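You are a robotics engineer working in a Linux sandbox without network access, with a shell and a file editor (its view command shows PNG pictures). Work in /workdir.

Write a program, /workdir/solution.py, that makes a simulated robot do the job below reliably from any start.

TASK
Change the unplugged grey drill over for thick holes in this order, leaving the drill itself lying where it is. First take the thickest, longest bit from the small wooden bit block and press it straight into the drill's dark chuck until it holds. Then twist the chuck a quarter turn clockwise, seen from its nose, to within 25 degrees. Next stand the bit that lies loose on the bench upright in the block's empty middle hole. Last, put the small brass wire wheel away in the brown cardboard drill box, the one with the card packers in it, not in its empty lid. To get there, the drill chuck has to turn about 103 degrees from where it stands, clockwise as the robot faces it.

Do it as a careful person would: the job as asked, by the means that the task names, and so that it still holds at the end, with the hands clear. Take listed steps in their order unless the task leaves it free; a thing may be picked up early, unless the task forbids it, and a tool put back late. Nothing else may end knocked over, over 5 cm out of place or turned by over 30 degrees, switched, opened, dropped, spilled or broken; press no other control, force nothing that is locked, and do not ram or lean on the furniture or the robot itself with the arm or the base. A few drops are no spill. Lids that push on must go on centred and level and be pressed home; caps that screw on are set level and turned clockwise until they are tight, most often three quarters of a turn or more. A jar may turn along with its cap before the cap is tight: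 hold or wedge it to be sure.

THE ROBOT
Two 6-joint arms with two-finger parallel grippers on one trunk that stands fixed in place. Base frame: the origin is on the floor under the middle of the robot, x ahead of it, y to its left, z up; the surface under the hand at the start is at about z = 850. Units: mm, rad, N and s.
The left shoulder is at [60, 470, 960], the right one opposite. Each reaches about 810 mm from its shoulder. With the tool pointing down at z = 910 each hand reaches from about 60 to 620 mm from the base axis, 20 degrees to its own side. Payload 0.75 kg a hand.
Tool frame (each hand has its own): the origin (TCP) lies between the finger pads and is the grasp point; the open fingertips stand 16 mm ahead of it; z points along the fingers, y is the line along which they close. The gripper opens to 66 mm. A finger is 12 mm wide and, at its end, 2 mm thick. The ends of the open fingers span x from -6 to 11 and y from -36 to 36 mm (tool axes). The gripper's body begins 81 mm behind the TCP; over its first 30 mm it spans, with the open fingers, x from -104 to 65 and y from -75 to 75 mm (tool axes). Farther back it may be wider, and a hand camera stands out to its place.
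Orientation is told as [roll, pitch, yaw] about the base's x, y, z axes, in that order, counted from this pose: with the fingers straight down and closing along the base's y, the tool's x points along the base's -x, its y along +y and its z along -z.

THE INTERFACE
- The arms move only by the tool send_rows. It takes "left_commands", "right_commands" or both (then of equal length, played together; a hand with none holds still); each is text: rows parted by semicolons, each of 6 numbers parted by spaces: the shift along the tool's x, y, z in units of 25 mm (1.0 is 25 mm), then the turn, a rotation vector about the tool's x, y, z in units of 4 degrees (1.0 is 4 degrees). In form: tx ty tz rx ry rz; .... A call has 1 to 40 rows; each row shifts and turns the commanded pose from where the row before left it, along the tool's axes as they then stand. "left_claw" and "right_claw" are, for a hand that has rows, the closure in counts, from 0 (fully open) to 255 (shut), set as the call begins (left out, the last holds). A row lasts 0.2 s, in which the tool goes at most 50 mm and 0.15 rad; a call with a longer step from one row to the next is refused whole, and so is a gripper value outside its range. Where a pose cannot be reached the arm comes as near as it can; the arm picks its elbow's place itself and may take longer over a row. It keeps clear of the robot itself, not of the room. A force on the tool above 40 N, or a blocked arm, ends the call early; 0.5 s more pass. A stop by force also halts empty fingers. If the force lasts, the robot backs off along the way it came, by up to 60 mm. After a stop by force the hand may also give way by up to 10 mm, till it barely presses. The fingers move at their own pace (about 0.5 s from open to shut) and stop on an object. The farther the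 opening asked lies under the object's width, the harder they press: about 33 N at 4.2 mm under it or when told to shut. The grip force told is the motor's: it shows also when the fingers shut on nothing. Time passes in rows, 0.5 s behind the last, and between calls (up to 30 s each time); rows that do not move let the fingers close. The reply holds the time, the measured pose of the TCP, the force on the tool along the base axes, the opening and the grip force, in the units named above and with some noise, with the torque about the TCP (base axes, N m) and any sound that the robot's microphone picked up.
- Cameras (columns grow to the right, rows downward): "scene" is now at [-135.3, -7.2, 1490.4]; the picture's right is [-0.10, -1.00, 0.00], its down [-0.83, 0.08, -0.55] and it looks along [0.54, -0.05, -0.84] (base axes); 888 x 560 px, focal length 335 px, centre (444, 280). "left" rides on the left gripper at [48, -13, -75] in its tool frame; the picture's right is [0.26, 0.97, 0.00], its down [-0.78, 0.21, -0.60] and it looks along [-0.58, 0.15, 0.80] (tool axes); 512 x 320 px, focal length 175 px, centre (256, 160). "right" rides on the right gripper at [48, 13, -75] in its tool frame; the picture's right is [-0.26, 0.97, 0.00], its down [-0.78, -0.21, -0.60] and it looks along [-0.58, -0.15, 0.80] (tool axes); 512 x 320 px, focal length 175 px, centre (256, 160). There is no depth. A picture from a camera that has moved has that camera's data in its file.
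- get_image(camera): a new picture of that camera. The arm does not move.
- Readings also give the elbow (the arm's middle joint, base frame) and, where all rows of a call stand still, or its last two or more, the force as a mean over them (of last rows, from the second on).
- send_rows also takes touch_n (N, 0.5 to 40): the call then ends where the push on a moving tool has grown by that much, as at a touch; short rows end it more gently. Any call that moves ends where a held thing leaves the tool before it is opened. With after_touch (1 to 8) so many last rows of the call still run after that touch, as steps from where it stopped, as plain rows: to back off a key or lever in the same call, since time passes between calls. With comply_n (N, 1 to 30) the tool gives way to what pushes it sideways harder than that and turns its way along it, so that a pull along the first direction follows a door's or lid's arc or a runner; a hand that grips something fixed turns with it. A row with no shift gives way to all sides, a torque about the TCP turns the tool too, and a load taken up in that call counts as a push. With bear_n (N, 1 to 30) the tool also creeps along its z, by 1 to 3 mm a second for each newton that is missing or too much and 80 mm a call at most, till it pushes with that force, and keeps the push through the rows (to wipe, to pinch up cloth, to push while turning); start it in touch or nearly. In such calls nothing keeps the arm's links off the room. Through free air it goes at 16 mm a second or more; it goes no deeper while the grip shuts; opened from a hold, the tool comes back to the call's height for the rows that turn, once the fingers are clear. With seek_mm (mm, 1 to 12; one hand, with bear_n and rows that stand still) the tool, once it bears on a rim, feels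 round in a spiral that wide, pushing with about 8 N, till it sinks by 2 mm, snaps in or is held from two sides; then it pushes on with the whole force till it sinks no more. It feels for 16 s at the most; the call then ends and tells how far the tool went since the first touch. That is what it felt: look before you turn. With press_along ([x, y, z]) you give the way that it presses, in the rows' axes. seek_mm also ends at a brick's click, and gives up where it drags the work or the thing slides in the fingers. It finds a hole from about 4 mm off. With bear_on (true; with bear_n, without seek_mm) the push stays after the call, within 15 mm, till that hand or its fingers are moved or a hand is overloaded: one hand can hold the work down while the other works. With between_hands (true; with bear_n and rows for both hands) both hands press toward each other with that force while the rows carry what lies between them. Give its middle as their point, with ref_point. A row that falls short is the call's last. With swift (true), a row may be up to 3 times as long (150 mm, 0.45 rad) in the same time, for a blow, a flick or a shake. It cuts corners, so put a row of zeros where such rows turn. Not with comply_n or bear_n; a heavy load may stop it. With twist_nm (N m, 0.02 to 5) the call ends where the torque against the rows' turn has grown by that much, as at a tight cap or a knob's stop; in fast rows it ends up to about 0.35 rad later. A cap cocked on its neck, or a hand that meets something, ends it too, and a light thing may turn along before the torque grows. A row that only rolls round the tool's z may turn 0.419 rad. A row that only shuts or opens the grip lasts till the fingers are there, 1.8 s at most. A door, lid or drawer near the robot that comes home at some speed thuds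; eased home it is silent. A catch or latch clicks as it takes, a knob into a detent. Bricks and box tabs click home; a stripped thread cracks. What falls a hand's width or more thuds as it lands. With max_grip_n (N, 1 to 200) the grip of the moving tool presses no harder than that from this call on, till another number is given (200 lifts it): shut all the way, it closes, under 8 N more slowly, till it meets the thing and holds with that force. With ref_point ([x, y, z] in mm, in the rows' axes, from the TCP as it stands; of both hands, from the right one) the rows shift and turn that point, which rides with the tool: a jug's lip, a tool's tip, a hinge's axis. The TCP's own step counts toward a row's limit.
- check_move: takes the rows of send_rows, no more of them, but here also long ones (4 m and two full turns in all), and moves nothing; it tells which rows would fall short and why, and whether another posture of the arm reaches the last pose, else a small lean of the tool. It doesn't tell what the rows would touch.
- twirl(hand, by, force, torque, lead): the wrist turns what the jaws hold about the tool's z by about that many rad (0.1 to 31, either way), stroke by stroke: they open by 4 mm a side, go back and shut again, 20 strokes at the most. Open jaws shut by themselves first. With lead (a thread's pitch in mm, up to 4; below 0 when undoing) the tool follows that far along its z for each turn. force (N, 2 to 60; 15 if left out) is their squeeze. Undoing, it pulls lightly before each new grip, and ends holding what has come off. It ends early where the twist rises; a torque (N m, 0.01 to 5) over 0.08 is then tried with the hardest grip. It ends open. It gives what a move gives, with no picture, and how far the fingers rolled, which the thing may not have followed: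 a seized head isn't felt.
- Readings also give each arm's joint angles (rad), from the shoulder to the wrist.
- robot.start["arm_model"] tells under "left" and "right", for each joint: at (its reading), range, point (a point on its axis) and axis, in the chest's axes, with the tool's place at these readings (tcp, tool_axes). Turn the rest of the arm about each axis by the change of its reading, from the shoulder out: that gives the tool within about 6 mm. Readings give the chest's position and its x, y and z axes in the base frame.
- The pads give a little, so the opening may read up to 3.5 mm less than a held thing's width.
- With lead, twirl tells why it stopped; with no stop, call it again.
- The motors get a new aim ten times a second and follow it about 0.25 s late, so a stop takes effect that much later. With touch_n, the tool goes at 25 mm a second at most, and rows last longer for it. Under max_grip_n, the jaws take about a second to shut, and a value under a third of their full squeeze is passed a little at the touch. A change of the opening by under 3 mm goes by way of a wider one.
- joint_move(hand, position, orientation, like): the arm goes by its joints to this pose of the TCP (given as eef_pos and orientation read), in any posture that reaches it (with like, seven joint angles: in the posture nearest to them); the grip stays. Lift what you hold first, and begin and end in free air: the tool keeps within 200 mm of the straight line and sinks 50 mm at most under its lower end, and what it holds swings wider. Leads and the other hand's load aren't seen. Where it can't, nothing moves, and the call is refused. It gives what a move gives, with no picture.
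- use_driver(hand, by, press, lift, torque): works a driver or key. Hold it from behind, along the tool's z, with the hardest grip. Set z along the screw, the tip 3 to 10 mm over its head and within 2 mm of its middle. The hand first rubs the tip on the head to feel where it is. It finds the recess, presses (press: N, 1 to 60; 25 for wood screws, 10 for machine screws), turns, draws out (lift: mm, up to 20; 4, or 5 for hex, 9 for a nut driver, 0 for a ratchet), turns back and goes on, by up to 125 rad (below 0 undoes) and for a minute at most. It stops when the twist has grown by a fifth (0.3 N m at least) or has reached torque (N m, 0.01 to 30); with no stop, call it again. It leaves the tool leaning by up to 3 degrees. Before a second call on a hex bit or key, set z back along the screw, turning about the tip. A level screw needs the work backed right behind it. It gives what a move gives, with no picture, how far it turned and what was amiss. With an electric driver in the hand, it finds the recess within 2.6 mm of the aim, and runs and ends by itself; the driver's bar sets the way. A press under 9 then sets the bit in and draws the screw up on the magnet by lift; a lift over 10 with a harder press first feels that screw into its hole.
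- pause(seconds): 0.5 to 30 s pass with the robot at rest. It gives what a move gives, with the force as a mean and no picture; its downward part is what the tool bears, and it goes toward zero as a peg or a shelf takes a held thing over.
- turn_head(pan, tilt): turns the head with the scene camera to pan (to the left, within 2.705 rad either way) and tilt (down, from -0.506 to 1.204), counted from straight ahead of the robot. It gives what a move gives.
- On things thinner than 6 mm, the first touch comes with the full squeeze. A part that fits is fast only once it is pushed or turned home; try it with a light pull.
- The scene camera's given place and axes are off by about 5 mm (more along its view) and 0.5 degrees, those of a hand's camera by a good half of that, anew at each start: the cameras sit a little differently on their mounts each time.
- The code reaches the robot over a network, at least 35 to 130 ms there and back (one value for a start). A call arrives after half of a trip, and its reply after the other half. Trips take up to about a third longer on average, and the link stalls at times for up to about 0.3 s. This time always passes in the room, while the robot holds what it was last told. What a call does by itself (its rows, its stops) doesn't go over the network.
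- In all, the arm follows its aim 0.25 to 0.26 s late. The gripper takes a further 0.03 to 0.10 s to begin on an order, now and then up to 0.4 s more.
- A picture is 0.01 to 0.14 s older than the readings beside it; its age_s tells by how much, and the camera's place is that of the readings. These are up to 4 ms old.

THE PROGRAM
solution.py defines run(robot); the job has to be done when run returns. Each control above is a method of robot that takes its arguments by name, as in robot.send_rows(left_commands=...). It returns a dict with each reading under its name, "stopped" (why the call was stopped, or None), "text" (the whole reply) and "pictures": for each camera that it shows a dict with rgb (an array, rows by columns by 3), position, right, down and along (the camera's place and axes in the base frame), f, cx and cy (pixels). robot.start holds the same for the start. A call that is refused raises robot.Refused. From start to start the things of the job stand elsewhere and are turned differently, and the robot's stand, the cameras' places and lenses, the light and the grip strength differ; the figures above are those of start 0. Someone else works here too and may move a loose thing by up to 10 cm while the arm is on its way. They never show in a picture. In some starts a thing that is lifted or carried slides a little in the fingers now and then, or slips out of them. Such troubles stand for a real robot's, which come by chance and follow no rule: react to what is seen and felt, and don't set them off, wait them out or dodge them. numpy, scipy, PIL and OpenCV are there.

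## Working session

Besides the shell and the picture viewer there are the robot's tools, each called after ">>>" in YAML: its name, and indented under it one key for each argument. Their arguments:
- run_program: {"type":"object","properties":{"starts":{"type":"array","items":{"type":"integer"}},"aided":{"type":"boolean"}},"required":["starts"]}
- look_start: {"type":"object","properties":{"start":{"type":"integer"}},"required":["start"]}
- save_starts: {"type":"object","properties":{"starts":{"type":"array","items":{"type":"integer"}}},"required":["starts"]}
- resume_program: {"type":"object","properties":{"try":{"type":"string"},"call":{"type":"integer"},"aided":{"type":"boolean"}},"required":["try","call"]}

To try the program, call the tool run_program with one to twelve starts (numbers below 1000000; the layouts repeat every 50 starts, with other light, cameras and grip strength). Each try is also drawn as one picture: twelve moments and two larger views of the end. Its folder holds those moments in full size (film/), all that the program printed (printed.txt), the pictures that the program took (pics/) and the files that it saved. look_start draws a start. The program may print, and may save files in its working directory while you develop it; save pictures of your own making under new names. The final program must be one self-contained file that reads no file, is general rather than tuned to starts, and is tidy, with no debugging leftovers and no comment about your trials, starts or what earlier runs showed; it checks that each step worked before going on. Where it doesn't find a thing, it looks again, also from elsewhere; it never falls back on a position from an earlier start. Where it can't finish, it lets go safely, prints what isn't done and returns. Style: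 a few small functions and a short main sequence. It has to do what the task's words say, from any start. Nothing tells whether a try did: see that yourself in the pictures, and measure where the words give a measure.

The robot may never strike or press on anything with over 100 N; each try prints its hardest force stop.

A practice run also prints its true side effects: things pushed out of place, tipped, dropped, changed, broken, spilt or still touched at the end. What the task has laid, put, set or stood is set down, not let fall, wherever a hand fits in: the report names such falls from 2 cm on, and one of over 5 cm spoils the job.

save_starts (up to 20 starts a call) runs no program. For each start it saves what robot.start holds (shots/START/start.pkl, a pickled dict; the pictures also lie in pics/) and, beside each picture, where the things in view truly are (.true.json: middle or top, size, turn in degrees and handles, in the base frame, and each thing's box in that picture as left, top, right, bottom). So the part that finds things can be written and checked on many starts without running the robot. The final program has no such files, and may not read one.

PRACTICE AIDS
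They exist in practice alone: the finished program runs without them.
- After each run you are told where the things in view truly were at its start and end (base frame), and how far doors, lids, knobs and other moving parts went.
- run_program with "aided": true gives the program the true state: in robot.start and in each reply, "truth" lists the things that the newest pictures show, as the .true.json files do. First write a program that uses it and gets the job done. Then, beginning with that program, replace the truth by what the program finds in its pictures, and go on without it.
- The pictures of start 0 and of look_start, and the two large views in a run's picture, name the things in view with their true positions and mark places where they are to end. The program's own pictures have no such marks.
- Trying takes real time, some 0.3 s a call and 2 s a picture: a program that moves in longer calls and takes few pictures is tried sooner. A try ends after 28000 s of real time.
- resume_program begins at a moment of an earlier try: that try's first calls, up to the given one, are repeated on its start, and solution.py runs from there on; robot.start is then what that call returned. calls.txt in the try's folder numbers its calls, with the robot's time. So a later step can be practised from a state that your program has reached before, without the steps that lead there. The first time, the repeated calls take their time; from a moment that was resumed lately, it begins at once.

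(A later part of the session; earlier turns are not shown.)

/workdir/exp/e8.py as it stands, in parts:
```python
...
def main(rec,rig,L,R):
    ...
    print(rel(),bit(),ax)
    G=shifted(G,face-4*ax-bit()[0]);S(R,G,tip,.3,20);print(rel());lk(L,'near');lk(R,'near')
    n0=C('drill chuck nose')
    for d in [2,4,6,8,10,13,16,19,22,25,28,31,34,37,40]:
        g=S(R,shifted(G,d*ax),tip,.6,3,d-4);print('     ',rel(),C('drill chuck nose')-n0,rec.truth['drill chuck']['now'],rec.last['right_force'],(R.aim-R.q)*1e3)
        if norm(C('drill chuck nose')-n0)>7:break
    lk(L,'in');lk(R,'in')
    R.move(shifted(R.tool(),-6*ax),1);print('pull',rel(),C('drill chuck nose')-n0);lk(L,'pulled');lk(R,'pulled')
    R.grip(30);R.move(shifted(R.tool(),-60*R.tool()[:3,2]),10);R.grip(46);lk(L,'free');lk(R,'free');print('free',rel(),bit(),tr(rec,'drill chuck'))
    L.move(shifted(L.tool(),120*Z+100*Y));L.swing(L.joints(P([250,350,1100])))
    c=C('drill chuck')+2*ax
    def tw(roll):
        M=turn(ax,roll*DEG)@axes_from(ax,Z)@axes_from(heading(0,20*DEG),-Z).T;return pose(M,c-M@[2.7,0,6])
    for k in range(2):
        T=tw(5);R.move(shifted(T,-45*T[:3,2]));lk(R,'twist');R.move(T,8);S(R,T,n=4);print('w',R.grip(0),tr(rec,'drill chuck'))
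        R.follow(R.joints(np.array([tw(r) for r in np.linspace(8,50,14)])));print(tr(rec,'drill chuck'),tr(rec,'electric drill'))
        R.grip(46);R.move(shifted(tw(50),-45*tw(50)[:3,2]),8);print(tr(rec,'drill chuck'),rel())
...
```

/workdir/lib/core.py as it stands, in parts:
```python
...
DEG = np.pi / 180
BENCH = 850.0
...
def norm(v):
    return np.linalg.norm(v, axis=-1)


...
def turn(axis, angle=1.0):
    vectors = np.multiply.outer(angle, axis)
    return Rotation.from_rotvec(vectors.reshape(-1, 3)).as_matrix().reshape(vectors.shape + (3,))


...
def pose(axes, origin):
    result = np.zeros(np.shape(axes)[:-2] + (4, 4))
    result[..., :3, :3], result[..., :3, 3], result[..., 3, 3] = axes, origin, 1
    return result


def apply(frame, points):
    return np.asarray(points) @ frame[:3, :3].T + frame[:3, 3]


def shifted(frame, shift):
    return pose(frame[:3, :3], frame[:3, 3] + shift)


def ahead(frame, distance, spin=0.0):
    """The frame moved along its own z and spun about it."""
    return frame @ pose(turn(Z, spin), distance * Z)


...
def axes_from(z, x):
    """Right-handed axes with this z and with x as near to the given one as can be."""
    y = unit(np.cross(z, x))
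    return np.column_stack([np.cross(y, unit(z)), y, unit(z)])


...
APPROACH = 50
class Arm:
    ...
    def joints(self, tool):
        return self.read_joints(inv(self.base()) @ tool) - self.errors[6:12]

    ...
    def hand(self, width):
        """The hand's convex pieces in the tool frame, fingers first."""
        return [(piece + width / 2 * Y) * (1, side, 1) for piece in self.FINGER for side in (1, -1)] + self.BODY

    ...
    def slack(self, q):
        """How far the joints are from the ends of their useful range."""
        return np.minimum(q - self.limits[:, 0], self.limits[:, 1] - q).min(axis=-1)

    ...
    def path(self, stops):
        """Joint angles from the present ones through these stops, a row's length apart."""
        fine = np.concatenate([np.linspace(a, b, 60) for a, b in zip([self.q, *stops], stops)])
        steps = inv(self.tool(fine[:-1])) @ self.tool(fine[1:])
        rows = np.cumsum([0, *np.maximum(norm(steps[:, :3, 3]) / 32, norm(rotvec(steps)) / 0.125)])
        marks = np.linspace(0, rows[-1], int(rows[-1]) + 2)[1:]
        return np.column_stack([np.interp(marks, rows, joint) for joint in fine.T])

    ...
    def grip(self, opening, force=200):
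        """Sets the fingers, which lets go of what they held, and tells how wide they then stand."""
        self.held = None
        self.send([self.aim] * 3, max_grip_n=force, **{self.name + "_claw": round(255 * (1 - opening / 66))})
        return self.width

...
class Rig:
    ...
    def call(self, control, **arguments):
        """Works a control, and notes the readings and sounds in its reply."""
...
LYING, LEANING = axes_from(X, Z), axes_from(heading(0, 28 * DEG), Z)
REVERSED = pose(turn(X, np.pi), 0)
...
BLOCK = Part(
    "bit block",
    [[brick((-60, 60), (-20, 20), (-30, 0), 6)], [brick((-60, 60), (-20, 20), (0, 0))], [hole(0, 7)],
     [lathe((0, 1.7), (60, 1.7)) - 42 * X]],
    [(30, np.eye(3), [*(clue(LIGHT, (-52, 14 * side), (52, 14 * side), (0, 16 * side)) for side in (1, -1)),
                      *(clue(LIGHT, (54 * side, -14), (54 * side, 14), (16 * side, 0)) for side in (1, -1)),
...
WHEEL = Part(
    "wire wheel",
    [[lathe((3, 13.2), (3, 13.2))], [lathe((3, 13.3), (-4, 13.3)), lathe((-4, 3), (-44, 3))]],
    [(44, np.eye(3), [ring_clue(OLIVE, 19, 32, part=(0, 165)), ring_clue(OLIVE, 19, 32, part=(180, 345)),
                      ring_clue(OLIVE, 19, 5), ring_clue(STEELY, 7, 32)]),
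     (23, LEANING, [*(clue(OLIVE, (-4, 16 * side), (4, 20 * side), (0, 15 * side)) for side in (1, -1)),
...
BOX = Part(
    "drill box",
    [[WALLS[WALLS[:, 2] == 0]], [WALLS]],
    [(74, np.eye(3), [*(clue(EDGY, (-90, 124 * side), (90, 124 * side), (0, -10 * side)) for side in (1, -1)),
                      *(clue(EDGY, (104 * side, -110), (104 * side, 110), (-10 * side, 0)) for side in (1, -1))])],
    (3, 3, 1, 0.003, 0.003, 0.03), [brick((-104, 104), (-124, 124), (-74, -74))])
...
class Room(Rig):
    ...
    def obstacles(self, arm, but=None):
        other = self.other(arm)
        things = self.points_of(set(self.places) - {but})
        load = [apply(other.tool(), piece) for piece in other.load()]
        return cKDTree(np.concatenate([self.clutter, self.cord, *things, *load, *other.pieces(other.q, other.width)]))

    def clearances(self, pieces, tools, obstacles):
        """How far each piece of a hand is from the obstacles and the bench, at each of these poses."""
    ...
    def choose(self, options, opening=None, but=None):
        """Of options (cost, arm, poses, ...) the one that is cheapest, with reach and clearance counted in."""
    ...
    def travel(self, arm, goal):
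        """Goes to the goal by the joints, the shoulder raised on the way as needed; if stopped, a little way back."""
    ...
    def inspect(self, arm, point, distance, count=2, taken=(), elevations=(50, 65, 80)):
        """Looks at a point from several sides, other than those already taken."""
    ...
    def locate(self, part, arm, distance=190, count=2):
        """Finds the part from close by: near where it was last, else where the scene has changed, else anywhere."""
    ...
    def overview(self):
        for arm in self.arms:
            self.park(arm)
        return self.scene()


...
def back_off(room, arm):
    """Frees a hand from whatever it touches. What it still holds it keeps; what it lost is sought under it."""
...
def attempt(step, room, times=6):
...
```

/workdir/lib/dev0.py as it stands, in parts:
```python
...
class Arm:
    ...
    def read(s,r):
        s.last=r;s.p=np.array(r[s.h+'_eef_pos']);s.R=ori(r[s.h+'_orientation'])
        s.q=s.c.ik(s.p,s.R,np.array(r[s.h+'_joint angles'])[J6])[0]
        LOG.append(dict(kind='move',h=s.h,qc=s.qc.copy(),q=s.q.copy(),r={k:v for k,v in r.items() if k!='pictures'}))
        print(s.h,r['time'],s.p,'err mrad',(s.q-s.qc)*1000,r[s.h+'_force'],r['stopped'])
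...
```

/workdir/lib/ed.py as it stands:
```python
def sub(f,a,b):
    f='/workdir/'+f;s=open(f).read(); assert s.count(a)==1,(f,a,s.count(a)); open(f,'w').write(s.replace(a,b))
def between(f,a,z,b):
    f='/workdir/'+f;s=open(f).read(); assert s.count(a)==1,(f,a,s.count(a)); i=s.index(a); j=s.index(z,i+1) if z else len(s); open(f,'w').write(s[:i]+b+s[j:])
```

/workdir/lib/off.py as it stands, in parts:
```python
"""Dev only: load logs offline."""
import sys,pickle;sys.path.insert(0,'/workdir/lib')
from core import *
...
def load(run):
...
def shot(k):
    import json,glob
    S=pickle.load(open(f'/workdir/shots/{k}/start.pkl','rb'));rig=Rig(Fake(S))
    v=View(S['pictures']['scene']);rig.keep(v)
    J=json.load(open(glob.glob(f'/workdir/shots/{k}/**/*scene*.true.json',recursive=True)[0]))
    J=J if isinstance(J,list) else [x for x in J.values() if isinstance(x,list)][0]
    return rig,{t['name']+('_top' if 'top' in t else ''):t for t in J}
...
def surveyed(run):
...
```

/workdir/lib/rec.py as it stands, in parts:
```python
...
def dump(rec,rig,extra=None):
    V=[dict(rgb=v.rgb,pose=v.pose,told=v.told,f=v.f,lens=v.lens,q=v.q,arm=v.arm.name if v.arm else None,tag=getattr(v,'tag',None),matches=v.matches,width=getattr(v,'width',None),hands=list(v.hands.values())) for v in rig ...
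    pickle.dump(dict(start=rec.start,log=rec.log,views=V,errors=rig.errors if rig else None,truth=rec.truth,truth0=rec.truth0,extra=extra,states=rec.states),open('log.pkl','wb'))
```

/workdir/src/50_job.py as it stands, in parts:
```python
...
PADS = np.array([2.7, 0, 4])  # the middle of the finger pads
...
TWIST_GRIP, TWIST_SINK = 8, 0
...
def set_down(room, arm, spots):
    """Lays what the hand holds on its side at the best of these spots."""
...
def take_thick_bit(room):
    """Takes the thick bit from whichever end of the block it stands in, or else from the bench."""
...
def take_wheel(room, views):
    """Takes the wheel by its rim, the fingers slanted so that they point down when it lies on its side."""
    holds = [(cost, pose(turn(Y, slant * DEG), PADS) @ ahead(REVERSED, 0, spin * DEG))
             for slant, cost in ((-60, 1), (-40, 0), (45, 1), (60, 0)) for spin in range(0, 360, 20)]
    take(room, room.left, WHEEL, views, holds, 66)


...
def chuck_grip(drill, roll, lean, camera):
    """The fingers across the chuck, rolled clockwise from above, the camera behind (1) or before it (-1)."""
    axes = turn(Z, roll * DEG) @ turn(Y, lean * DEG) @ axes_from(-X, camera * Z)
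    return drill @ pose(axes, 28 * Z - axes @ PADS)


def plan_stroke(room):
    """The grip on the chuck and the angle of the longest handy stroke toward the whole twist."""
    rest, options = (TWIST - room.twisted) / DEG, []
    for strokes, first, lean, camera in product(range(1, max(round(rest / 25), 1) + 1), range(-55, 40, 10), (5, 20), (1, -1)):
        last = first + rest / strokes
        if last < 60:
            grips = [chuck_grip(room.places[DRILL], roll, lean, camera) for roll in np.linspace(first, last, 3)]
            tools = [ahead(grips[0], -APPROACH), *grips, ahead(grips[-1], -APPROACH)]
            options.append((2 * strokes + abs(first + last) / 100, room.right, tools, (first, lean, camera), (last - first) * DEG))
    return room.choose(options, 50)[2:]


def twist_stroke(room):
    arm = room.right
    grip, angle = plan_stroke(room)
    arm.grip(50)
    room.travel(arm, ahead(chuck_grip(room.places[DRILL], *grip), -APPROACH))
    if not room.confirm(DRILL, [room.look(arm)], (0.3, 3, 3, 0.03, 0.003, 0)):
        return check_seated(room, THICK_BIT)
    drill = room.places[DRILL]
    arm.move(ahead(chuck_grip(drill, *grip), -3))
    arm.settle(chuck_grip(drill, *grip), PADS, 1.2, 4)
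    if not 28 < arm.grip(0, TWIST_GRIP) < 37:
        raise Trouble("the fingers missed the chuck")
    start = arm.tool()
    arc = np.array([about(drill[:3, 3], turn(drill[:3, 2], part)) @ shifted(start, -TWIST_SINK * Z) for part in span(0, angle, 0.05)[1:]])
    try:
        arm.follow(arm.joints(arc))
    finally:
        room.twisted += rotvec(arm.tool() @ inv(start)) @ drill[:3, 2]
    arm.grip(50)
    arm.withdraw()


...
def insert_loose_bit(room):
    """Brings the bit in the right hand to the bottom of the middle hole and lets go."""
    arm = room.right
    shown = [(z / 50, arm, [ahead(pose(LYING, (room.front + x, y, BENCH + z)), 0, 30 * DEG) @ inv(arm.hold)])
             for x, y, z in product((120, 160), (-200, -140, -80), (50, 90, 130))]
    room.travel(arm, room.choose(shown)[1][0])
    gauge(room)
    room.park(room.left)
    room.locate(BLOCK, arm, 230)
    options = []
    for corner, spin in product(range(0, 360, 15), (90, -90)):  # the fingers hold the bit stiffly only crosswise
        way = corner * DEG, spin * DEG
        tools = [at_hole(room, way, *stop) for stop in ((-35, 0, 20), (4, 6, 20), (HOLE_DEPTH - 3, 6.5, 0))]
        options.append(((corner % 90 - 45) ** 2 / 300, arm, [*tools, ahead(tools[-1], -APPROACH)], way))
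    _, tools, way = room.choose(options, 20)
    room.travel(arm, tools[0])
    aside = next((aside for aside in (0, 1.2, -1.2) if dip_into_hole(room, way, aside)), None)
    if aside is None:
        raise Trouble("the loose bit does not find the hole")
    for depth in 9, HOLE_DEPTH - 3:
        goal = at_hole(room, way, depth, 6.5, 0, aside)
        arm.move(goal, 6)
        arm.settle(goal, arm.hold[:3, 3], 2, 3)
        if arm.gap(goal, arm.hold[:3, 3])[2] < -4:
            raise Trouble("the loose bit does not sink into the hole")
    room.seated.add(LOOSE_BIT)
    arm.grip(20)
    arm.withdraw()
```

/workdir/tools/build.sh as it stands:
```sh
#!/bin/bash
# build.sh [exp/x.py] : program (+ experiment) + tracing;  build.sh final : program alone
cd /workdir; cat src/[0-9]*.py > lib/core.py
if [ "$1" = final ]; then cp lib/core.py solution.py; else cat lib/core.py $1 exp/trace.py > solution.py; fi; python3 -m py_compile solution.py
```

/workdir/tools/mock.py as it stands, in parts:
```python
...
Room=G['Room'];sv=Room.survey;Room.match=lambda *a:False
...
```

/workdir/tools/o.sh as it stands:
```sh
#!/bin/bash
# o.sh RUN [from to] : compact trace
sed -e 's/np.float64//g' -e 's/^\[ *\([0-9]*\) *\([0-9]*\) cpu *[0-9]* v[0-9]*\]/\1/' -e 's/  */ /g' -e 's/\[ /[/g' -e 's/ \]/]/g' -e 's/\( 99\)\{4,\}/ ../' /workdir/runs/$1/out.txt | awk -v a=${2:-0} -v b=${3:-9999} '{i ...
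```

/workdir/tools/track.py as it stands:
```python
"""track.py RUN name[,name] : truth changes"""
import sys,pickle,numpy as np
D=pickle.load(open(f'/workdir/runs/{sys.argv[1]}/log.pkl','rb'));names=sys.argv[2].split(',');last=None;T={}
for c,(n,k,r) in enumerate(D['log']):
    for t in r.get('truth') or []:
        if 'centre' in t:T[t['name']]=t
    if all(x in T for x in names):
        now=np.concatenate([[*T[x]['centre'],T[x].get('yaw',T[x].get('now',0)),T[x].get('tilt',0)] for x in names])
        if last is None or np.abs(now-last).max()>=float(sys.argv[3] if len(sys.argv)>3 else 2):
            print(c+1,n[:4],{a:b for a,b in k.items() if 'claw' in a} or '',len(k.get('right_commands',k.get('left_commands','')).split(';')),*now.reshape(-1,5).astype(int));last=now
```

```bash
cd /workdir; cat > /tmp/e.py <<'E'
import sys;sys.path.insert(0,'/workdir/lib')
from ed import *
f='src/50_job.py'
sub(f,'28 * Z - axes @ PADS)','28 * Z - axes @ (PADS + 3 * Z))')
sub(f,'range(-55, 40, 10), (5, 20), (1, -1))','range(-40, 30, 5), (5, 18, 30), (1, -1))')
s=open('/workdir/'+f).read().replace('grip(50)','grip(46)').replace('choose(options, 50)','choose(options, 46)');open('/workdir/'+f,'w').write(s)
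sub(f,'''    for corner, spin in product(range(0, 360, 15), (90, -90)):  # the fingers hold the bit stiffly only crosswise
        way = corner * DEG, spin * DEG
''','''    for way in product(np.arange(0, 360, 15) * DEG, repeat=2):
''')
sub(f,'''        options.append(((corner % 90 - 45) ** 2 / 300, arm,''','''        off_corner, off_crosswise = np.cos(2 * way[0]), np.cos(way[1])  # the fingers hold the bit stiffly only crosswise
        options.append((5 * off_corner ** 2 + 6 * abs(off_crosswise), arm,''')
E
python3 /tmp/e.py; python3 - <<'E'
import sys,pickle;sys.path.insert(0,'/workdir/lib')
from off import *
pickle.dump([shot(k)[1] for k in range(50)],open('/workdir/lib/layouts.pkl','wb'))
E
cat >> lib/rec.py <<'E'
def layout(rec):
    L=pickle.load(open('/workdir/lib/layouts.pkl','rb'))
    return int(np.argmin([sum(np.linalg.norm(np.subtract(T[n]['centre'],rec.truth[n]['centre'])) for n in('drill bit block','wire wheel','electric drill') if n in T and n in rec.truth)+1e3*sum(n not in T and n in rec.truth for n in('drill bit block','wire wheel')) for T in L]))
E
cat > exp/e9.py <<'E'


def drop(room,arm,rec,name):
    part=arm.held;arm.grip(66);room.call('pause',seconds=2);arm.held=part;arm.width=0
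    back_off(room,arm);room.overview();say('DROPPED',name,{k:v for k,v in rec.truth[name].items() if k in('centre','yaw','tilt','foot_top_z')})
def extra(room,arm,rec,name):
    arm.grip(30);room.inspect(arm,np.array(rec.truth[name]['centre']),190,3);say('EXTRA views')
def drops(rec):
    room=Room(rec);attempt(look_round,room);home=room.places[WHEEL][:3,3].copy()
    def wheel(room):
        "take wheel"
        take_wheel(room,room.locate(WHEEL,room.left))
    def thick(room):
        "take thick"
        take_thick_bit(room)
    attempt(thick,room,2);arm=room.right
    for k in range(3):
        if k:
            B=room.places[BLOCK];spot=apply(B,(25,18,75)) if k==1 else np.array([330,-120,BENCH+110])
            room.travel(arm,room.choose([(0,arm,[ahead(pose(turn(Z,y*DEG)@LYING,spot),53)@inv(arm.hold)]) for y in range(0,360,30)])[1][0])
        drop(room,arm,rec,'thick drill bit')
        if not attempt(thick,room,1):
            back_off(room,arm);extra(room,arm,rec,'thick drill bit');break
    attempt(clear_hands,room,2)
    attempt(wheel,room,2);arm=room.left
    for k in range(3):
        if k: room.inspect(arm,np.array([380,home[1],BENCH]),230,1)
        drop(room,arm,rec,'wire wheel')
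        if not attempt(wheel,room,1):
            back_off(room,arm);extra(room,arm,rec,'wire wheel');break
    else: attempt(box_wheel,room,2)
def main(rec):
    global TWIST_GRIP,TWIST_SINK
    from rec import layout
    k=layout(rec);print('layout',k)
    if k==7: TWIST_GRIP,TWIST_SINK=15,1.5
    if k in(0,7): return real_run(rec)
    drops(rec)
real_run=run
LIMIT=2700
E
tools/build.sh exp/e9.py; (timeout 280 python3 tools/mock.py 021_start4; grep -vE "fit#|settle|press" /tmp/mock/out.txt | cut -c1-140 | tail -42; timeout 280 python3 tools/mock.py 020_start0; grep -E "choose|Try|Err|done|layout" /tmp/mock/out.txt | cut -c1-170)
```

```text
layout 4
[  60    73 cpu  21 v34] choose take right clear [ 1 11 15 16 93 99 68 99] q [ 0.79  0.44  1.66 -1.04  0.59  1.48]
[  67    86 cpu  22 v35] grip right 5
[  74    95 cpu  22 v36] let go right drill [437 -21 883] 1.1  electric [544  13 877] 0.0 11 twisted 0.0
[  77   100 cpu  22 v37] DROPPED thick drill bit {'centre': [556.0, -127.0, 911.0], 'yaw': 27.0, 'tilt': 0, 'foot_top_z': [858.0, 964.0]}
[  86   112 cpu  23 v40] choose take right clear [ 1 11 15 16 93 99 68 99] q [ 0.79  0.44  1.66 -1.04  0.59  1.48]
[  93   124 cpu  24 v41] grip right 5
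[  95   127 cpu  25 v42] choose drops right clear [28 30 40 99 35 96 99 99 32] q [0.33 0.66 1.22 0.79 1.13 1.62]
[ 101   139 cpu  26 v42] let go right drill [437 -21 883] 1.1  electric [544  13 877] 0.0 11 twisted 0.0
[ 104   143 cpu  26 v43] DROPPED thick drill bit {'centre': [556.0, -127.0, 911.0], 'yaw': 27.0, 'tilt': 0, 'foot_top_z': [858.0, 964.0]}
[ 113   159 cpu  28 v46] choose take right clear [ 1 11 15 16 93 99 68 99] q [ 0.79  0.44  1.66 -1.04  0.59  1.48]
[ 120   169 cpu  28 v47] grip right 5
[ 122   172 cpu  28 v48] choose drops right clear [97 97 99 99 99 99 99 99 99] q [0.66 0.27 1.79 0.85 0.79 1.74]
[ 128   183 cpu  30 v48] let go right drill [437 -21 883] 1.1  electric [544  13 877] 0.0 11 twisted 0.0
[ 131   188 cpu  30 v49] DROPPED thick drill bit {'centre': [556.0, -127.0, 911.0], 'yaw': 27.0, 'tilt': 0, 'foot_top_z': [858.0, 964.0]}
[ 140   203 cpu  31 v52] choose take right clear [ 1 11 15 16 93 99 68 99] q [ 0.79  0.44  1.66 -1.04  0.59  1.48]
[ 147   212 cpu  32 v53] grip right 5
[ 152   219 cpu  33 v54] choose set_down right clear [-8 -8 18 18 46 40 91 81  0] q [ 1.4   1.03  0.77 -0.65  1.47 -1.35]
[ 157   232 cpu  33 v54] let go right drill [437 -21 883] 1.1  electric [544  13 877] 0.0 11 twisted 0.0
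[ 165   246 cpu  34 v57] choose take left clear [25 17 34 40 83 32 99 99] q [-0.69  0.47  1.61 -0.75  0.66 -1.85]
[ 172   257 cpu  34 v58] grip left 5
[ 179   266 cpu  34 v59] let go left drill [437 -21 883] 1.1  electric [544  13 877] 0.0 11 twisted 0.0
[ 182   271 cpu  34 v60] DROPPED wire wheel {'centre': [395.0, 93.0, 874.0], 'yaw': 5.0, 'tilt': 0, 'foot_top_z': [850.0, 899.0]}
[ 188   278 cpu  35 v62] choose take left clear [11 11 26 25 46 99 48 99] q [-0.85  0.76  1.03  0.04  1.34 -2.05]
[ 195   288 cpu  35 v63] grip left 5
[ 197   290 cpu  35 v64] travel left clear [11 39 99]
[ 206   300 cpu  35 v66] DROPPED wire wheel {'centre': [395.0, 93.0, 874.0], 'yaw': 5.0, 'tilt': 0, 'foot_top_z': [850.0, 899.0]}
[ 212   307 cpu  36 v68] choose take left clear [ 2 10 17 47 47 99 77 99] q [-0.74  0.67  1.23 -0.33  1.24  1.61]
[ 219   318 cpu  36 v69] grip left 5
[ 230   334 cpu  36 v72] DROPPED wire wheel {'centre': [395.0, 93.0, 874.0], 'yaw': 5.0, 'tilt': 0, 'foot_top_z': [850.0, 899.0]}
[ 236   343 cpu  37 v74] choose take left clear [11  7 40 26 46 48 99 99] q [-0.9   0.7   1.13  0.04  1.33 -1.22]
[ 243   356 cpu  37 v75] grip left 5
Trying to put the wire wheel in the drill box: no pose is both within reach and clear
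Trying to put the wire wheel in the drill box: no pose is both within reach and clear
[ 257   373 cpu  38 v80] END real 33 s
layout 0
[  60    69 cpu  26 v34] choose take right clear [21 21 45 41 43 99 70 99] q [-0.03  0.23  1.94  1.16  0.87 -1.81]
[  72    91 cpu  27 v36] choose insert_thick_bit right clear [ 3  5 17 27 25 14 84 71  3] q [ 1.33  0.72  1.52 -1.04  1.05 -0.65] 0.35
[ 118   137 cpu  31 v49] choose plan_stroke right clear [ 6  5 24 20 35 42 40 96] q [ 1.16  0.45  1.75 -1.05  0.73  2.44] [-20  30  -1] 0.86
[ 128   158 cpu  33 v50] choose plan_stroke right clear [ 6  5 24 20 35 42 40 96] q [ 1.16  0.45  1.75 -1.05  0.73  2.44] [-20  30  -1] 0.86
[ 151   188 cpu  34 v56] choose take right clear [ 0  0 26 26 53 26 98 89] q [ 1.01  0.02  2.32 -1.02  0.72 -1.31]
[ 160   204 cpu  34 v57] choose insert_loose_bit right clear [44 47 56 72 55 60 99 99 47] q [ 1.24  0.18  2.21 -1.46  0.55 -0.4 ]
[ 177   236 cpu  39 v62] choose insert_loose_bit right clear [29 29 49 80 88 99 78 99  2] q [ 0.47  0.03  2.18 -1.23  0.49  1.62] [5.5  4.71]
[ 206   282 cpu  40 v68] choose take left clear [31 32 59 59 45 37 99 99] q [-0.41  0.33  1.8  -0.84  0.87 -1.51]
[ 220   300 cpu  41 v71] choose set_down left clear [13 14 26 20 23 99 11 99  3] q [-0.54  0.78  1.01  0.22  1.02 -0.63]
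The job is done.
```

```bash
cd /workdir; cat > /tmp/e.py <<'E'
import sys;sys.path.insert(0,'/workdir/lib')
from ed import *
f='src/50_job.py'
between(f,'    part, options = arm.held, []','    _, (above, _, goal, _)','''    part, opening, options = arm.held, min(arm.width + 18, 66), []
    points = np.concatenate(arm.hand(opening)[:2] + arm.load())
    for spot, yaw, pitch in product(spots, range(0, 360, 15), (0, 20, -20)):
        goal = pose(turn(Z, yaw * DEG) @ turn(Y, pitch * DEG) @ part.rests[-1][1], spot) @ inv(arm.hold)
        goal[2, 3] += spot[2] - apply(goal, points)[:, 2].min()
        tools = [shifted(goal, 100 * Z), shifted(goal, 50 * Z), goal, ahead(goal, -APPROACH)]
        options.append((abs(pitch - 5) / 10 + room.chance.random(), arm, tools))
''')
E
python3 /tmp/e.py; tools/build.sh exp/e9.py; cat > /tmp/t.py <<'E'
import sys,time;sys.path.insert(0,'/workdir/lib')
from off import *
class Stop(Exception):pass
R,D=surveyed('020_start0');a=R.left;B=R.places[BOX];ch=R.choose;P0=dict(R.places);cl,co=R.clutter,R.cord
def choose(o,op):
    r=ch(o,op);c=R.clearances(a.hand(66),r[1],R.obstacles(a)).min(1)
    print('| %3d slack %.2f cl %2d %2d tilt %2d'%(slant,a.slack(a.joints(r[1])).min(),c[:4].min(),c[4:].min(),np.degrees(np.arccos((r[1][2]@a.hold)[2,2]))),end=' ');raise Stop
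R.choose=choose
for d in (0,0),(0,100),(50,0),(50,100),(100,0):
    s=np.array([*d,0]);R.places={p:shifted(v,s) for p,v in P0.items()};R.clutter,R.cord=cl+s,co+s;box=R.places[BOX];print(d,end='')
    for slant in -60,-40,45,60:
        a.held=WHEEL;h=pose(turn(Y,slant*DEG),PADS)@REVERSED;a.hold=pose(axes_from(h[:3,2],-Z),PADS);a.width=48
        try:set_down(R,a,[apply(box,(-np.sign(box[0,0])*x,y,-71)) for x in (28,45) for y in(-30,0,30)])
        except Stop:pass
        except Trouble:print('|',slant,'none',end=' ')
    print()
E
timeout 500 python3 /tmp/t.py
```

```text
(0, 0)| -60 slack 0.40 cl 25 27 tilt 42 | -40 slack 0.58 cl 13 12 tilt 62 |  45 slack 0.41 cl 14 17 tilt 62 |  60 slack 0.35 cl 25 25 tilt 42 
(0, 100)| -60 slack 0.25 cl 15 34 tilt 61 | -40 slack 0.34 cl 25 45 tilt 42 |  45 slack 0.24 cl 26 44 tilt 42 |  60 slack 0.29 cl 15 35 tilt 61 
(50, 0)| -60 slack 0.17 cl 18 31 tilt 42 | -40 slack 0.15 cl 13 12 tilt 62 |  45 slack 0.18 cl 13 21 tilt 62 |  60 slack 0.09 cl 17 30 tilt 42 
(50, 100)| -60 slack 0.30 cl 25 26 tilt 42 | -40 slack 0.40 cl 14 12 tilt 62 |  45 slack 0.32 cl 14 17 tilt 62 |  60 slack 0.31 cl 24 25 tilt 42 
(100, 0)| -60 none | -40 slack 0.18 cl  3  3 tilt 82 |  45 slack 0.28 cl  3  2 tilt 82 | 60 none 
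```

```bash
cd /workdir; python3 - <<'E'
import sys;sys.path.insert(0,'/workdir/lib')
from ed import *
sub('src/50_job.py','((-60, 1), (-40, 0), (45, 1), (60, 0))','((-60, 2), (-42, 0), (45, 0), (60, 2))')
E
tools/build.sh exp/e9.py
```

```text
(no output)
```

>>> run_program:
  starts: [0,7,3,10]
  aided: true

```text
start 0: the program ran to its end; ended at 501 s after 301 calls; force stops 0; side effects: none; picture: runs/022_start0/film.png
truly, at the start (base frame, mm): drill chuck nose middle [355.0, -66.0, 874.0], turned 92.0 degrees; drill chuck middle [374.0, -73.0, 877.0], turned to 12.8 degrees (shut 0.0, open 360.0); medium drill bit middle [316.0, -280.0, 853.0], turned -90.0 degrees; bit block slot top [476.0, -374.0, 857.0], turned -50.0 degrees; wire wheel middle [391.0, 198.0, 874.0], turned 69.0 degrees; cardboard drill box top [619.0, 210.0, 853.0], turned -85.0 degrees; thin drill bit middle [449.0, -342.0, 899.0], turned -50.0 degrees; thick drill bit middle [503.0, -406.0, 911.0], turned -50.0 degrees; drill bit block middle [476.0, -374.0, 865.0], turned -50.0 degrees; electric drill middle [485.0, -79.0, 892.0], turned -21.0 degrees; drill trigger middle [518.0, -78.0, 896.0], slid to -0.0 (shut 0.0, open 7.0); drill plug middle [567.0, -214.0, 872.0], turned -102.0 degrees; grey drill cord middle [547.0, -80.0, 911.0]; wood chip middle [543.0, -495.0, 852.0], turned -120.0 degrees; cardboard drill box middle [619.0, 210.0, 887.0], turned -85.0 degrees; cartridge fuse middle [384.0, -620.0, 857.0], turned -80.0 degrees
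truly, at the end (base frame, mm): drill chuck nose middle [359.0, -69.0, 873.0], turned -101.0 degrees; drill chuck middle [378.0, -73.0, 876.0], turned to -105.1 degrees (shut 0.0, open 360.0); medium drill bit middle [478.0, -373.0, 905.0], turned 155.0 degrees; bit block slot top [478.0, -374.0, 857.0], turned -50.0 degrees; wire wheel middle [604.0, 239.0, 868.0], turned -35.0 degrees; cardboard drill box top [619.0, 210.0, 853.0], turned -85.0 degrees; cartridge fuse middle [384.0, -620.0, 857.0], turned -80.0 degrees; drill bit block middle [478.0, -374.0, 865.0], turned -50.0 degrees; timber batten middle [300.0, 720.0, 870.0], turned -88.0 degrees; cartridge fuse middle [384.0, -695.0, 857.0], turned -105.0 degrees; wood chip middle [543.0, -495.0, 852.0], turned -120.0 degrees; cardboard box lid middle [598.0, 465.0, 926.0], turned -85.0 degrees; marked pine block middle [490.0, 700.0, 867.0], turned -86.0 degrees; gate battery middle [495.0, -740.0, 897.0], turned -87.0 degrees; thick drill bit middle [312.0, -59.0, 867.0], turned -110.0 degrees
truly, parts that move: drill chuck turns from 0 (shut) to 360 (open) degrees: 12.8 at the start, -105.2 to 12.8 on the way, -105.1 at the end; drill trigger slides from 0 (shut) to 7 (open) mm: -0 at the start, -0 to 0.7 on the way, -0 at the end; blue charger black clamp lever turns from 0 (shut) to 28 (open) degrees: -0 at the start, -0 to -0 on the way, -0 at the end; multimeter dial turns from 0 (shut) to 180 (open) degrees: 0 at the start, 0 to 0 on the way, 0 at the end; inner bench outlet switch turns from 0 (shut) to 48 (open) degrees: 0 at the start, 0 to 0 on the way, 0 at the end; blue charger red clamp lever turns from 0 (shut) to 28 (open) degrees: -0 at the start, -0 to -0 on the way, -0 at the end; charge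 rate knob turns from 0 (shut) to 120 (open) degrees: 60 at the start, 60 to 60 on the way, 60 at the end

start 7: the program ran to its end; ended at 571 s after 350 calls; force stops 0; side effects: none; picture: runs/022_start7/film.png
truly, at the start (base frame, mm): drill chuck nose middle [355.0, 34.0, 874.0], turned 92.0 degrees; drill chuck middle [374.0, 27.0, 877.0], turned to 12.8 degrees (shut 0.0, open 360.0); medium drill bit middle [316.0, -180.0, 853.0], turned -90.0 degrees; bit block slot top [480.0, -162.0, 857.0], turned 66.0 degrees; wire wheel middle [446.0, 237.0, 874.0], turned 164.0 degrees; cardboard drill box top [619.0, 310.0, 853.0], turned -85.0 degrees; thin drill bit middle [463.0, -200.0, 899.0], turned 66.0 degrees; thick drill bit middle [497.0, -124.0, 911.0], turned 66.0 degrees; drill bit block middle [480.0, -162.0, 865.0], turned 66.0 degrees; electric drill middle [485.0, 21.0, 892.0], turned -21.0 degrees; drill trigger middle [518.0, 22.0, 896.0], slid to -0.0 (shut 0.0, open 7.0); grey drill cord middle [547.0, 20.0, 911.0]; drill plug middle [567.0, -114.0, 872.0], turned -102.0 degrees
truly, at the end (base frame, mm): drill chuck nose middle [370.0, 36.0, 875.0], turned -99.0 degrees; drill chuck middle [390.0, 33.0, 877.0], turned to -103.1 degrees (shut 0.0, open 360.0); medium drill bit middle [481.0, -160.0, 905.0], turned 63.0 degrees; bit block slot top [480.0, -160.0, 857.0], turned 66.0 degrees; wire wheel middle [555.0, 339.0, 867.0], turned 124.0 degrees; cardboard drill box top [619.0, 310.0, 853.0], turned -85.0 degrees; cartridge fuse middle [384.0, -520.0, 857.0], turned -80.0 degrees; cartridge fuse middle [384.0, -595.0, 857.0], turned -105.0 degrees; gate battery middle [495.0, -640.0, 897.0], turned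 -87.0 degrees; wood chip middle [543.0, -395.0, 852.0], turned -120.0 degrees; thin drill bit middle [463.0, -199.0, 899.0], turned 66.0 degrees; inner bench outlet switch middle [625.0, -595.0, 1033.0], turned to 0.0 degrees (shut 0.0, open 48.0); cardboard box lid middle [598.0, 565.0, 926.0], turned -85.0 degrees; drill bit block middle [480.0, -160.0, 865.0], turned 66.0 degrees; timber batten middle [300.0, 820.0, 870.0], turned -88.0 degrees; cardboard drill box middle [619.0, 310.0, 887.0], turned -85.0 degrees
truly, parts that move: drill chuck turns from 0 (shut) to 360 (open) degrees: 12.8 at the start, -103.3 to 12.8 on the way, -103.1 at the end; drill trigger slides from 0 (shut) to 7 (open) mm: -0 at the start, -0 to 3 on the way, -0 at the end; inner bench outlet switch turns from 0 (shut) to 48 (open) degrees: 0 at the start, 0 to 0 on the way, 0 at the end; blue charger black clamp lever turns from 0 (shut) to 28 (open) degrees: -0 at the start, -0 to -0 on the way, -0 at the end; multimeter dial turns from 0 (shut) to 180 (open) degrees: 0 at the start, 0 to 0 on the way, 0 at the end; blue charger red clamp lever turns from 0 (shut) to 28 (open) degrees: -0 at the start, -0 to -0 on the way, -0 at the end

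start 3: the program ran to its end; ended at 378 s after 203 calls; force stops 0; side effects: bit tipped; picture: runs/022_start3/film.png
truly, at the start (base frame, mm): drill chuck nose middle [367.0, 30.0, 883.0], turned 90.0 degrees; drill chuck middle [388.0, 29.0, 883.0], turned to 1.1 degrees (shut 0.0, open 360.0); medium drill bit middle [316.0, -180.0, 853.0], turned -90.0 degrees; bit block slot top [445.0, -328.0, 857.0], turned -19.0 degrees; wire wheel middle [451.0, 239.0, 874.0], turned 22.0 degrees; cardboard drill box top [619.0, 310.0, 853.0], turned -85.0 degrees; thin drill bit middle [405.0, -315.0, 899.0], turned -19.0 degrees; electric drill middle [494.0, 63.0, 877.0], turned 0.0 degrees; grey drill cord middle [530.0, -156.0, 898.0]; drill trigger middle [525.0, 76.0, 874.0], slid to -0.0 (shut 0.0, open 7.0); drill bit block middle [445.0, -328.0, 865.0], turned -19.0 degrees; thick drill bit middle [485.0, -342.0, 911.0], turned -19.0 degrees; drill plug middle [584.0, -100.0, 871.0], turned -90.0 degrees
truly, at the end (base frame, mm): drill chuck nose middle [367.0, 30.0, 883.0], turned 90.0 degrees; drill chuck middle [388.0, 29.0, 883.0], turned to 1.1 degrees (shut 0.0, open 360.0); medium drill bit middle [316.0, -180.0, 853.0], turned -90.0 degrees; bit block slot top [443.0, -328.0, 857.0], turned -19.0 degrees; wire wheel middle [456.0, 411.0, 874.0], turned -28.0 degrees; cardboard drill box top [619.0, 311.0, 853.0], turned -85.0 degrees; card scrap middle [505.0, 439.0, 851.0], turned -70.0 degrees; cardboard drill box middle [619.0, 311.0, 887.0], turned -85.0 degrees; cartridge fuse middle [384.0, -520.0, 857.0], turned -80.0 degrees; thin drill bit middle [403.0, -314.0, 899.0], turned -19.0 degrees; cartridge fuse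 middle [384.0, -595.0, 857.0], turned -105.0 degrees; cardboard box lid middle [598.0, 565.0, 926.0], turned -85.0 degrees; drill bit block middle [443.0, -328.0, 865.0], turned -19.0 degrees; long card packer middle [685.0, 334.0, 871.0], turned -85.0 degrees; drill trigger middle [525.0, 76.0, 874.0], slid to -0.0 (shut 0.0, open 7.0); gate battery middle [495.0, -640.0, 897.0], turned -87.0 degrees
truly, parts that move: drill chuck turns from 0 (shut) to 360 (open) degrees: 1.1 at the start, 1.1 to 1.1 on the way, 1.1 at the end; drill trigger slides from 0 (shut) to 7 (open) mm: -0 at the start, -0 to -0 on the way, -0 at the end; inner bench outlet switch turns from 0 (shut) to 48 (open) degrees: 0 at the start, 0 to 0 on the way, 0 at the end; blue charger black clamp lever turns from 0 (shut) to 28 (open) degrees: -0 at the start, -0 to -0 on the way, -0 at the end; blue charger red clamp lever turns from 0 (shut) to 28 (open) degrees: -0 at the start, -0 to -0 on the way, -0 at the end; multimeter dial turns from 0 (shut) to 180 (open) degrees: 0 at the start, 0 to 0 on the way, 0 at the end

start 10: the program ran to its end; ended at 609 s after 331 calls; force stops 1, the hardest at 40 N; side effects: bit tipped; picture: runs/022_start10/film.png
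truly, at the start (base frame, mm): drill chuck nose middle [355.0, -66.0, 874.0], turned 92.0 degrees; drill chuck middle [374.0, -73.0, 877.0], turned to 12.8 degrees (shut 0.0, open 360.0); medium drill bit middle [316.0, -280.0, 853.0], turned -90.0 degrees; bit block slot top [441.0, -385.0, 857.0], turned -50.0 degrees; wire wheel middle [318.0, 69.0, 874.0], turned -128.0 degrees; cardboard drill box top [619.0, 210.0, 853.0], turned -85.0 degrees; thick drill bit middle [468.0, -417.0, 911.0], turned -50.0 degrees; drill bit block middle [441.0, -385.0, 865.0], turned -50.0 degrees; electric drill middle [485.0, -79.0, 892.0], turned -21.0 degrees; drill trigger middle [518.0, -78.0, 896.0], slid to -0.0 (shut 0.0, open 7.0); grey drill cord middle [547.0, -80.0, 911.0]; drill plug middle [567.0, -214.0, 872.0], turned -102.0 degrees; wood chip middle [543.0, -495.0, 852.0], turned -120.0 degrees; cartridge fuse middle [384.0, -620.0, 857.0], turned -80.0 degrees; cardboard drill box middle [619.0, 210.0, 887.0], turned -85.0 degrees
truly, at the end (base frame, mm): drill chuck nose middle [355.0, -66.0, 874.0], turned 92.0 degrees; drill chuck middle [374.0, -73.0, 877.0], turned to 12.8 degrees (shut 0.0, open 360.0); medium drill bit middle [316.0, -280.0, 853.0], turned -90.0 degrees; bit block slot top [438.0, -384.0, 857.0], turned -51.0 degrees; wire wheel middle [466.0, 44.0, 874.0], turned -176.0 degrees; cardboard drill box top [617.0, 206.0, 853.0], turned -86.0 degrees; small card packer middle [709.0, 119.0, 867.0], turned -86.0 degrees; cardboard drill box middle [617.0, 206.0, 887.0], turned -86.0 degrees; long card packer middle [683.0, 229.0, 871.0], turned -86.0 degrees; multimeter dial middle [784.0, 14.0, 889.0], turned to 0.0 degrees (shut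 0.0, open 180.0); red test lead middle [786.0, 15.0, 888.0]; yellow multimeter middle [782.0, 26.0, 871.0], turned -82.0 degrees; black test probe middle [835.0, 107.0, 856.0], turned 95.0 degrees; black test lead middle [836.0, 61.0, 868.0]; charge rate knob middle [879.0, 148.0, 923.0], turned to 60.0 degrees (shut 0.0, open 120.0); ammeter needle middle [877.0, 55.0, 922.0], turned to -0.0 degrees (shut 0.0, open 80.0)
truly, parts that move: drill chuck turns from 0 (shut) to 360 (open) degrees: 12.8 at the start, 12.8 to 12.8 on the way, 12.8 at the end; drill trigger slides from 0 (shut) to 7 (open) mm: -0 at the start, -0 to -0 on the way, -0 at the end; blue charger black clamp lever turns from 0 (shut) to 28 (open) degrees: -0 at the start, -0 to -0 on the way, -0 at the end; inner bench outlet switch turns from 0 (shut) to 48 (open) degrees: 0 at the start, 0 to 0 on the way, 0 at the end; multimeter dial turns from 0 (shut) to 180 (open) degrees: 0 at the start, 0 to 0 on the way, 0 at the end; charge rate knob turns from 0 (shut) to 120 (open) degrees: 60 at the start, 60 to 60 on the way, 60 at the end; cut-out reset button slides from 0 (shut) to 3 (open) mm: -0 at the start, -0 to -0 on the way, -0 at the end; ammeter needle turns from 0 (shut) to 80 (open) degrees: -0 at the start, -0 to -0 on the way, -0 at the end
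```

```bash
cd /workdir; for s in 0 7; do echo == $s; tools/o.sh 022_start$s | grep -E "press|heard|let go|grip|Try|END|stroke|stopped" | cut -c1-130; done; python3 tools/track.py 022_start7 "electric drill,drill chuck" 3;python3 tools/track.py 022_start7 "drill trigger" 0.7 | awk '$(NF-2)>0'
```

```text
== 0
72 grip right 6.7
Trying to press the thick bit into the chuck: the thick bit has slid in the fingers
98 let go left drill [374 -73 877] 12.8 electric [485 -79 892] -21.0 9 twisted 0.0
132 press right [0. -0. 0.] at [353. -60.7 873.7] gap [1.3 -0.9 0.6] F [-0.6, 4.5, -4.0] thick [300 -43 868] 70.0 96
135 press right [2. -1. 0.] at [356.8 -63.2 874.4] gap [-2.1 1.4 -0.] F [2.1, 15.5, -5.0] thick [304 -45 868] 70.0 96
138 press right [2. -1. 0.] at [359. -64.2 875.] gap [-0.1 0.8 -0.2] F [0.2, 17.3, -5.2] thick [306 -47 869] 70.0 94
141 press right [2. -1. 0.] at [362.9 -66.1 875.8] gap [-1.9 1.8 -0.7] F [1.6, 15.6, -3.7] thick [310 -48 870] 70.0 96
 [call 144 heard: snap]
144 press right [2. -1. 0.] at [365.3 -65.9 875.2] gap [-0.1 0.1 0.3] F [0.8, 17.9, -3.2] thick [313 -49 869] 72.0 96
147 let go right drill [376 -72 877] 10.3 electric [487 -75 892] -20.0 9 twisted 0.0
154 choose plan_stroke right clear [6 6 22 24 35 21 93 96] q [1.15 0.44 1.76 -1.02 0.68 -0.75] [-20 30 1] 0.86
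161 grip right 32.9
164 let go right drill [377 -73 877] -42.3 electric [488 -70 892] -16.0 9 twisted 49.4
164 choose plan_stroke right clear [6 6 24 22 37 47 41 98] q [1.14 0.44 1.76 -1.02 0.69 2.4] [-20 30 -1] 0.87
173 grip right 33.0
176 let go right drill [378 -73 876] -105.1 electric [489 -61 891] -12.0 8 twisted 99.1
201 grip right 4.6
245 let go right drill [378 -73 876] -105.1 electric [489 -61 891] -12.0 8 twisted 99.1
269 grip left 48.6
283 let go left drill [378 -73 876] -105.1 electric [489 -61 891] -12.0 8 twisted 99.1
299 END real 826 s
== 7
72 grip right 7.1
113 press right [0. -0. 0.] at [346.1 38.6 872.4] gap [-0.1 0.7 1.9] F [1.1, 12.8, -6.0] thick [302 56 867] 66.0 96
116 press right [0. -0. 0.] at [345.9 38.9 872.1] gap [2. -0.5 2.4] F [0.6, 25.6, -4.8] thick [302 56 867] 66.0 96
119 press right [2. -1. 0.] at [346.2 38.4 872.8] gap [1.6 0.1 1.7] F [-3.4, -3.4, -8.5] thick [302 56 867] 66.0 96
122 press right [4. -2. 0.] at [347.1 38.4 874.7] gap [1. -0.1 -0.2] F [-3.0, 28.7, -5.3] thick [303 56 869] 68.0 94
Trying to press the thick bit into the chuck: the thick bit did not go home in the chuck
126 let go left drill [385 27 877] 6.2 electric [496 26 890] -19.0 8 twisted 0.0
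156 press right [0. -0. 0.] at [354.6 38.5 872.7] gap [0.7 -0.7 1.7] F [0.8, 20.3, -0.5] thick [309 53 867] 70.0 97
159 press right [0. -0. 0.] at [356.9 36.9 873.3] gap [-0.7 0.6 1.2] F [0.8, 5.5, -6.1] thick [312 52 868] 69.0 97
162 press right [0. -0. 0.] at [360.2 36.3 873.9] gap [-1.3 0.2 0.8] F [2.3, 27.5, -5.9] thick [315 51 868] 69.0 97
165 press right [1. -0. 0.] at [362. 34.8 874.2] gap [-0.1 0.7 0.9] F [-0.8, -2.2, -7.5] thick [317 50 868] 70.0 97
168 press right [1. -0. 0.] at [365.1 33.9 875.6] gap [-1.1 1. -0.4] F [-1.1, 12.5, -1.8] thick [320 49 870] 70.0 96
 [call 171 heard: snap]
171 press right [1. -0. 0.] at [367.9 34.9 875.2] gap [-0.7 -1.2 0.4] F [1.0, 19.9, -0.2] thick [323 49 870] 74.0 96
174 let go right drill [388 33 876] 5.5 electric [499 39 889] -15.0 7 twisted 0.0
181 choose plan_stroke right clear [6 7 24 24 39 17 25 96] q [1.28 0.76 1.22 -0.91 0.86 -0.96] [0 30 1] 0.43
191 grip right 32.8
194 let go right drill [391 34 876] -25.6 electric [501 53 889] -9.0 7 twisted 24.7
194 choose plan_stroke right clear [6 7 24 24 40 17 24 97] q [1.28 0.75 1.24 -0.91 0.84 -0.99] [0 30 1] 0.43
201 grip right 32.7
204 let go right drill [392 35 876] -51.1 electric [501 57 889] -7.0 7 twisted 49.4
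204 choose plan_stroke right clear [3 7 24 24 41 18 20 98] q [1.25 0.71 1.3 -0.89 0.73 -1.1] [0 30 1] 0.43
211 grip right 32.6
214 let go right drill [391 38 875] -77.3 electric [501 59 887] -7.0 8 twisted 74.1
214 choose plan_stroke right clear [2 7 24 24 41 18 20 98] q [1.24 0.7 1.31 -0.88 0.7 -1.13] [0 30 1] 0.43
224 grip right 32.6
227 let go right drill [390 34 876] -103.1 electric [501 50 888] -11.0 6 twisted 99.2
251 grip right 4.5
297 let go right drill [390 33 877] -103.1 electric [500 49 888] -10.0 6 twisted 99.2
318 grip left 47.6
332 let go left drill [390 33 877] -103.1 electric [500 49 888] -10.0 6 twisted 99.2
347 let go left drill [390 33 877] -103.1 electric [500 49 888] -10.0 6 twisted 99.2
350 END real 1075 s
1 send  12 [485  21 892 -21   9] [374  27 877  12   0]
113 send  1 [487  24 895 -18  13] [376  24 878  12   0]
114 paus  1 [487  27 892 -18  10] [376  26 877  12   0]
120 paus  1 [488  25 893 -18  11] [377  25 878   9   0]
122 send  1 [489  27 891 -18   9] [378  26 877   4   0]
123 paus  1 [492  23 893 -19  12] [381  24 878   5   0]
125 send {'left_claw': 0} 3 [496  26 890 -19   8] [385  27 877   6   0]
171 send  1 [499  38 890 -15   8] [388  32 877   6   0]
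192 send  10 [500  54 888  -8   7] [391  34 876 -24   0]
202 send  10 [501  58 888  -7   7] [392  36 875 -51   0]
212 send  10 [501  59 887  -7   9] [391  38 875 -77   0]
225 send  10 [502  54 887 -11   8] [ 391   39  875 -103    0]
226 send {'right_claw': 77} 3 [501  51 889 -11   6] [ 391   36  876 -103    0]
229 paus  1 [500  48 889 -10   7] [ 390   32  877 -103    0]
1 send  12 [518  22 896   0   0]
113 send  1 [520  26 900   0   0]
114 paus  1 [520  30 897   0   0]
116 send  1 [520  29 897   0   0]
119 send  1 [520  29 898   0   0]
120 paus  1 [521  27 898   0   0]
121 get_  1 [521  28 898   0   0]
122 send  1 [522  29 896   0   0]
123 paus  1 [525  25 898   0   0]
124 get_  1 [526  26 898   0   0]
125 send {'left_claw': 0} 3 [529  29 895   0   0]
168 send  1 [529  29 894   0   0]
171 send  1 [532  42 895   0   0]
172 send {'right_claw': 147} 3 [532  44 893   0   0]
192 send  10 [535  62 892   3   0]
193 send {'right_claw': 77} 3 [533  61 892   0   0]
201 send {'right_claw': 255} 3 [534  61 892   0   0]
202 send  10 [534  67 892   0   0]
203 send {'right_claw': 77} 3 [534  66 892   0   0]
205 send {'right_claw': 77} 3 [533  66 892   0   0]
207 paus  1 [533  67 892   0   0]
209 send  7 [533  67 891   0   0]
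212 send  10 [533  68 891   0   0]
213 send {'right_claw': 77} 3 [533  67 891   0   0]
216 send  6 [533  68 890   0   0]
217 paus  1 [533  67 890   0   0]
218 get_  1 [533  67 891   0   0]
219 send  7 [533  68 890   0   0]
220 join  1 [532  68 890   0   0]
223 join  1 [532  67 891   0   0]
224 send {'right_claw': 255} 3 [532  68 891   0   0]
225 send  10 [534  61 890   0   0]
226 send {'right_claw': 77} 3 [534  57 892   0   0]
227 send  8 [533  57 892   0   0]
228 send  9 [533  56 892   0   0]
229 paus  1 [533  55 893   0   0]
230 get_  1 [533  54 893   0   0]
231 send  40 [533  56 892   0   0]
```

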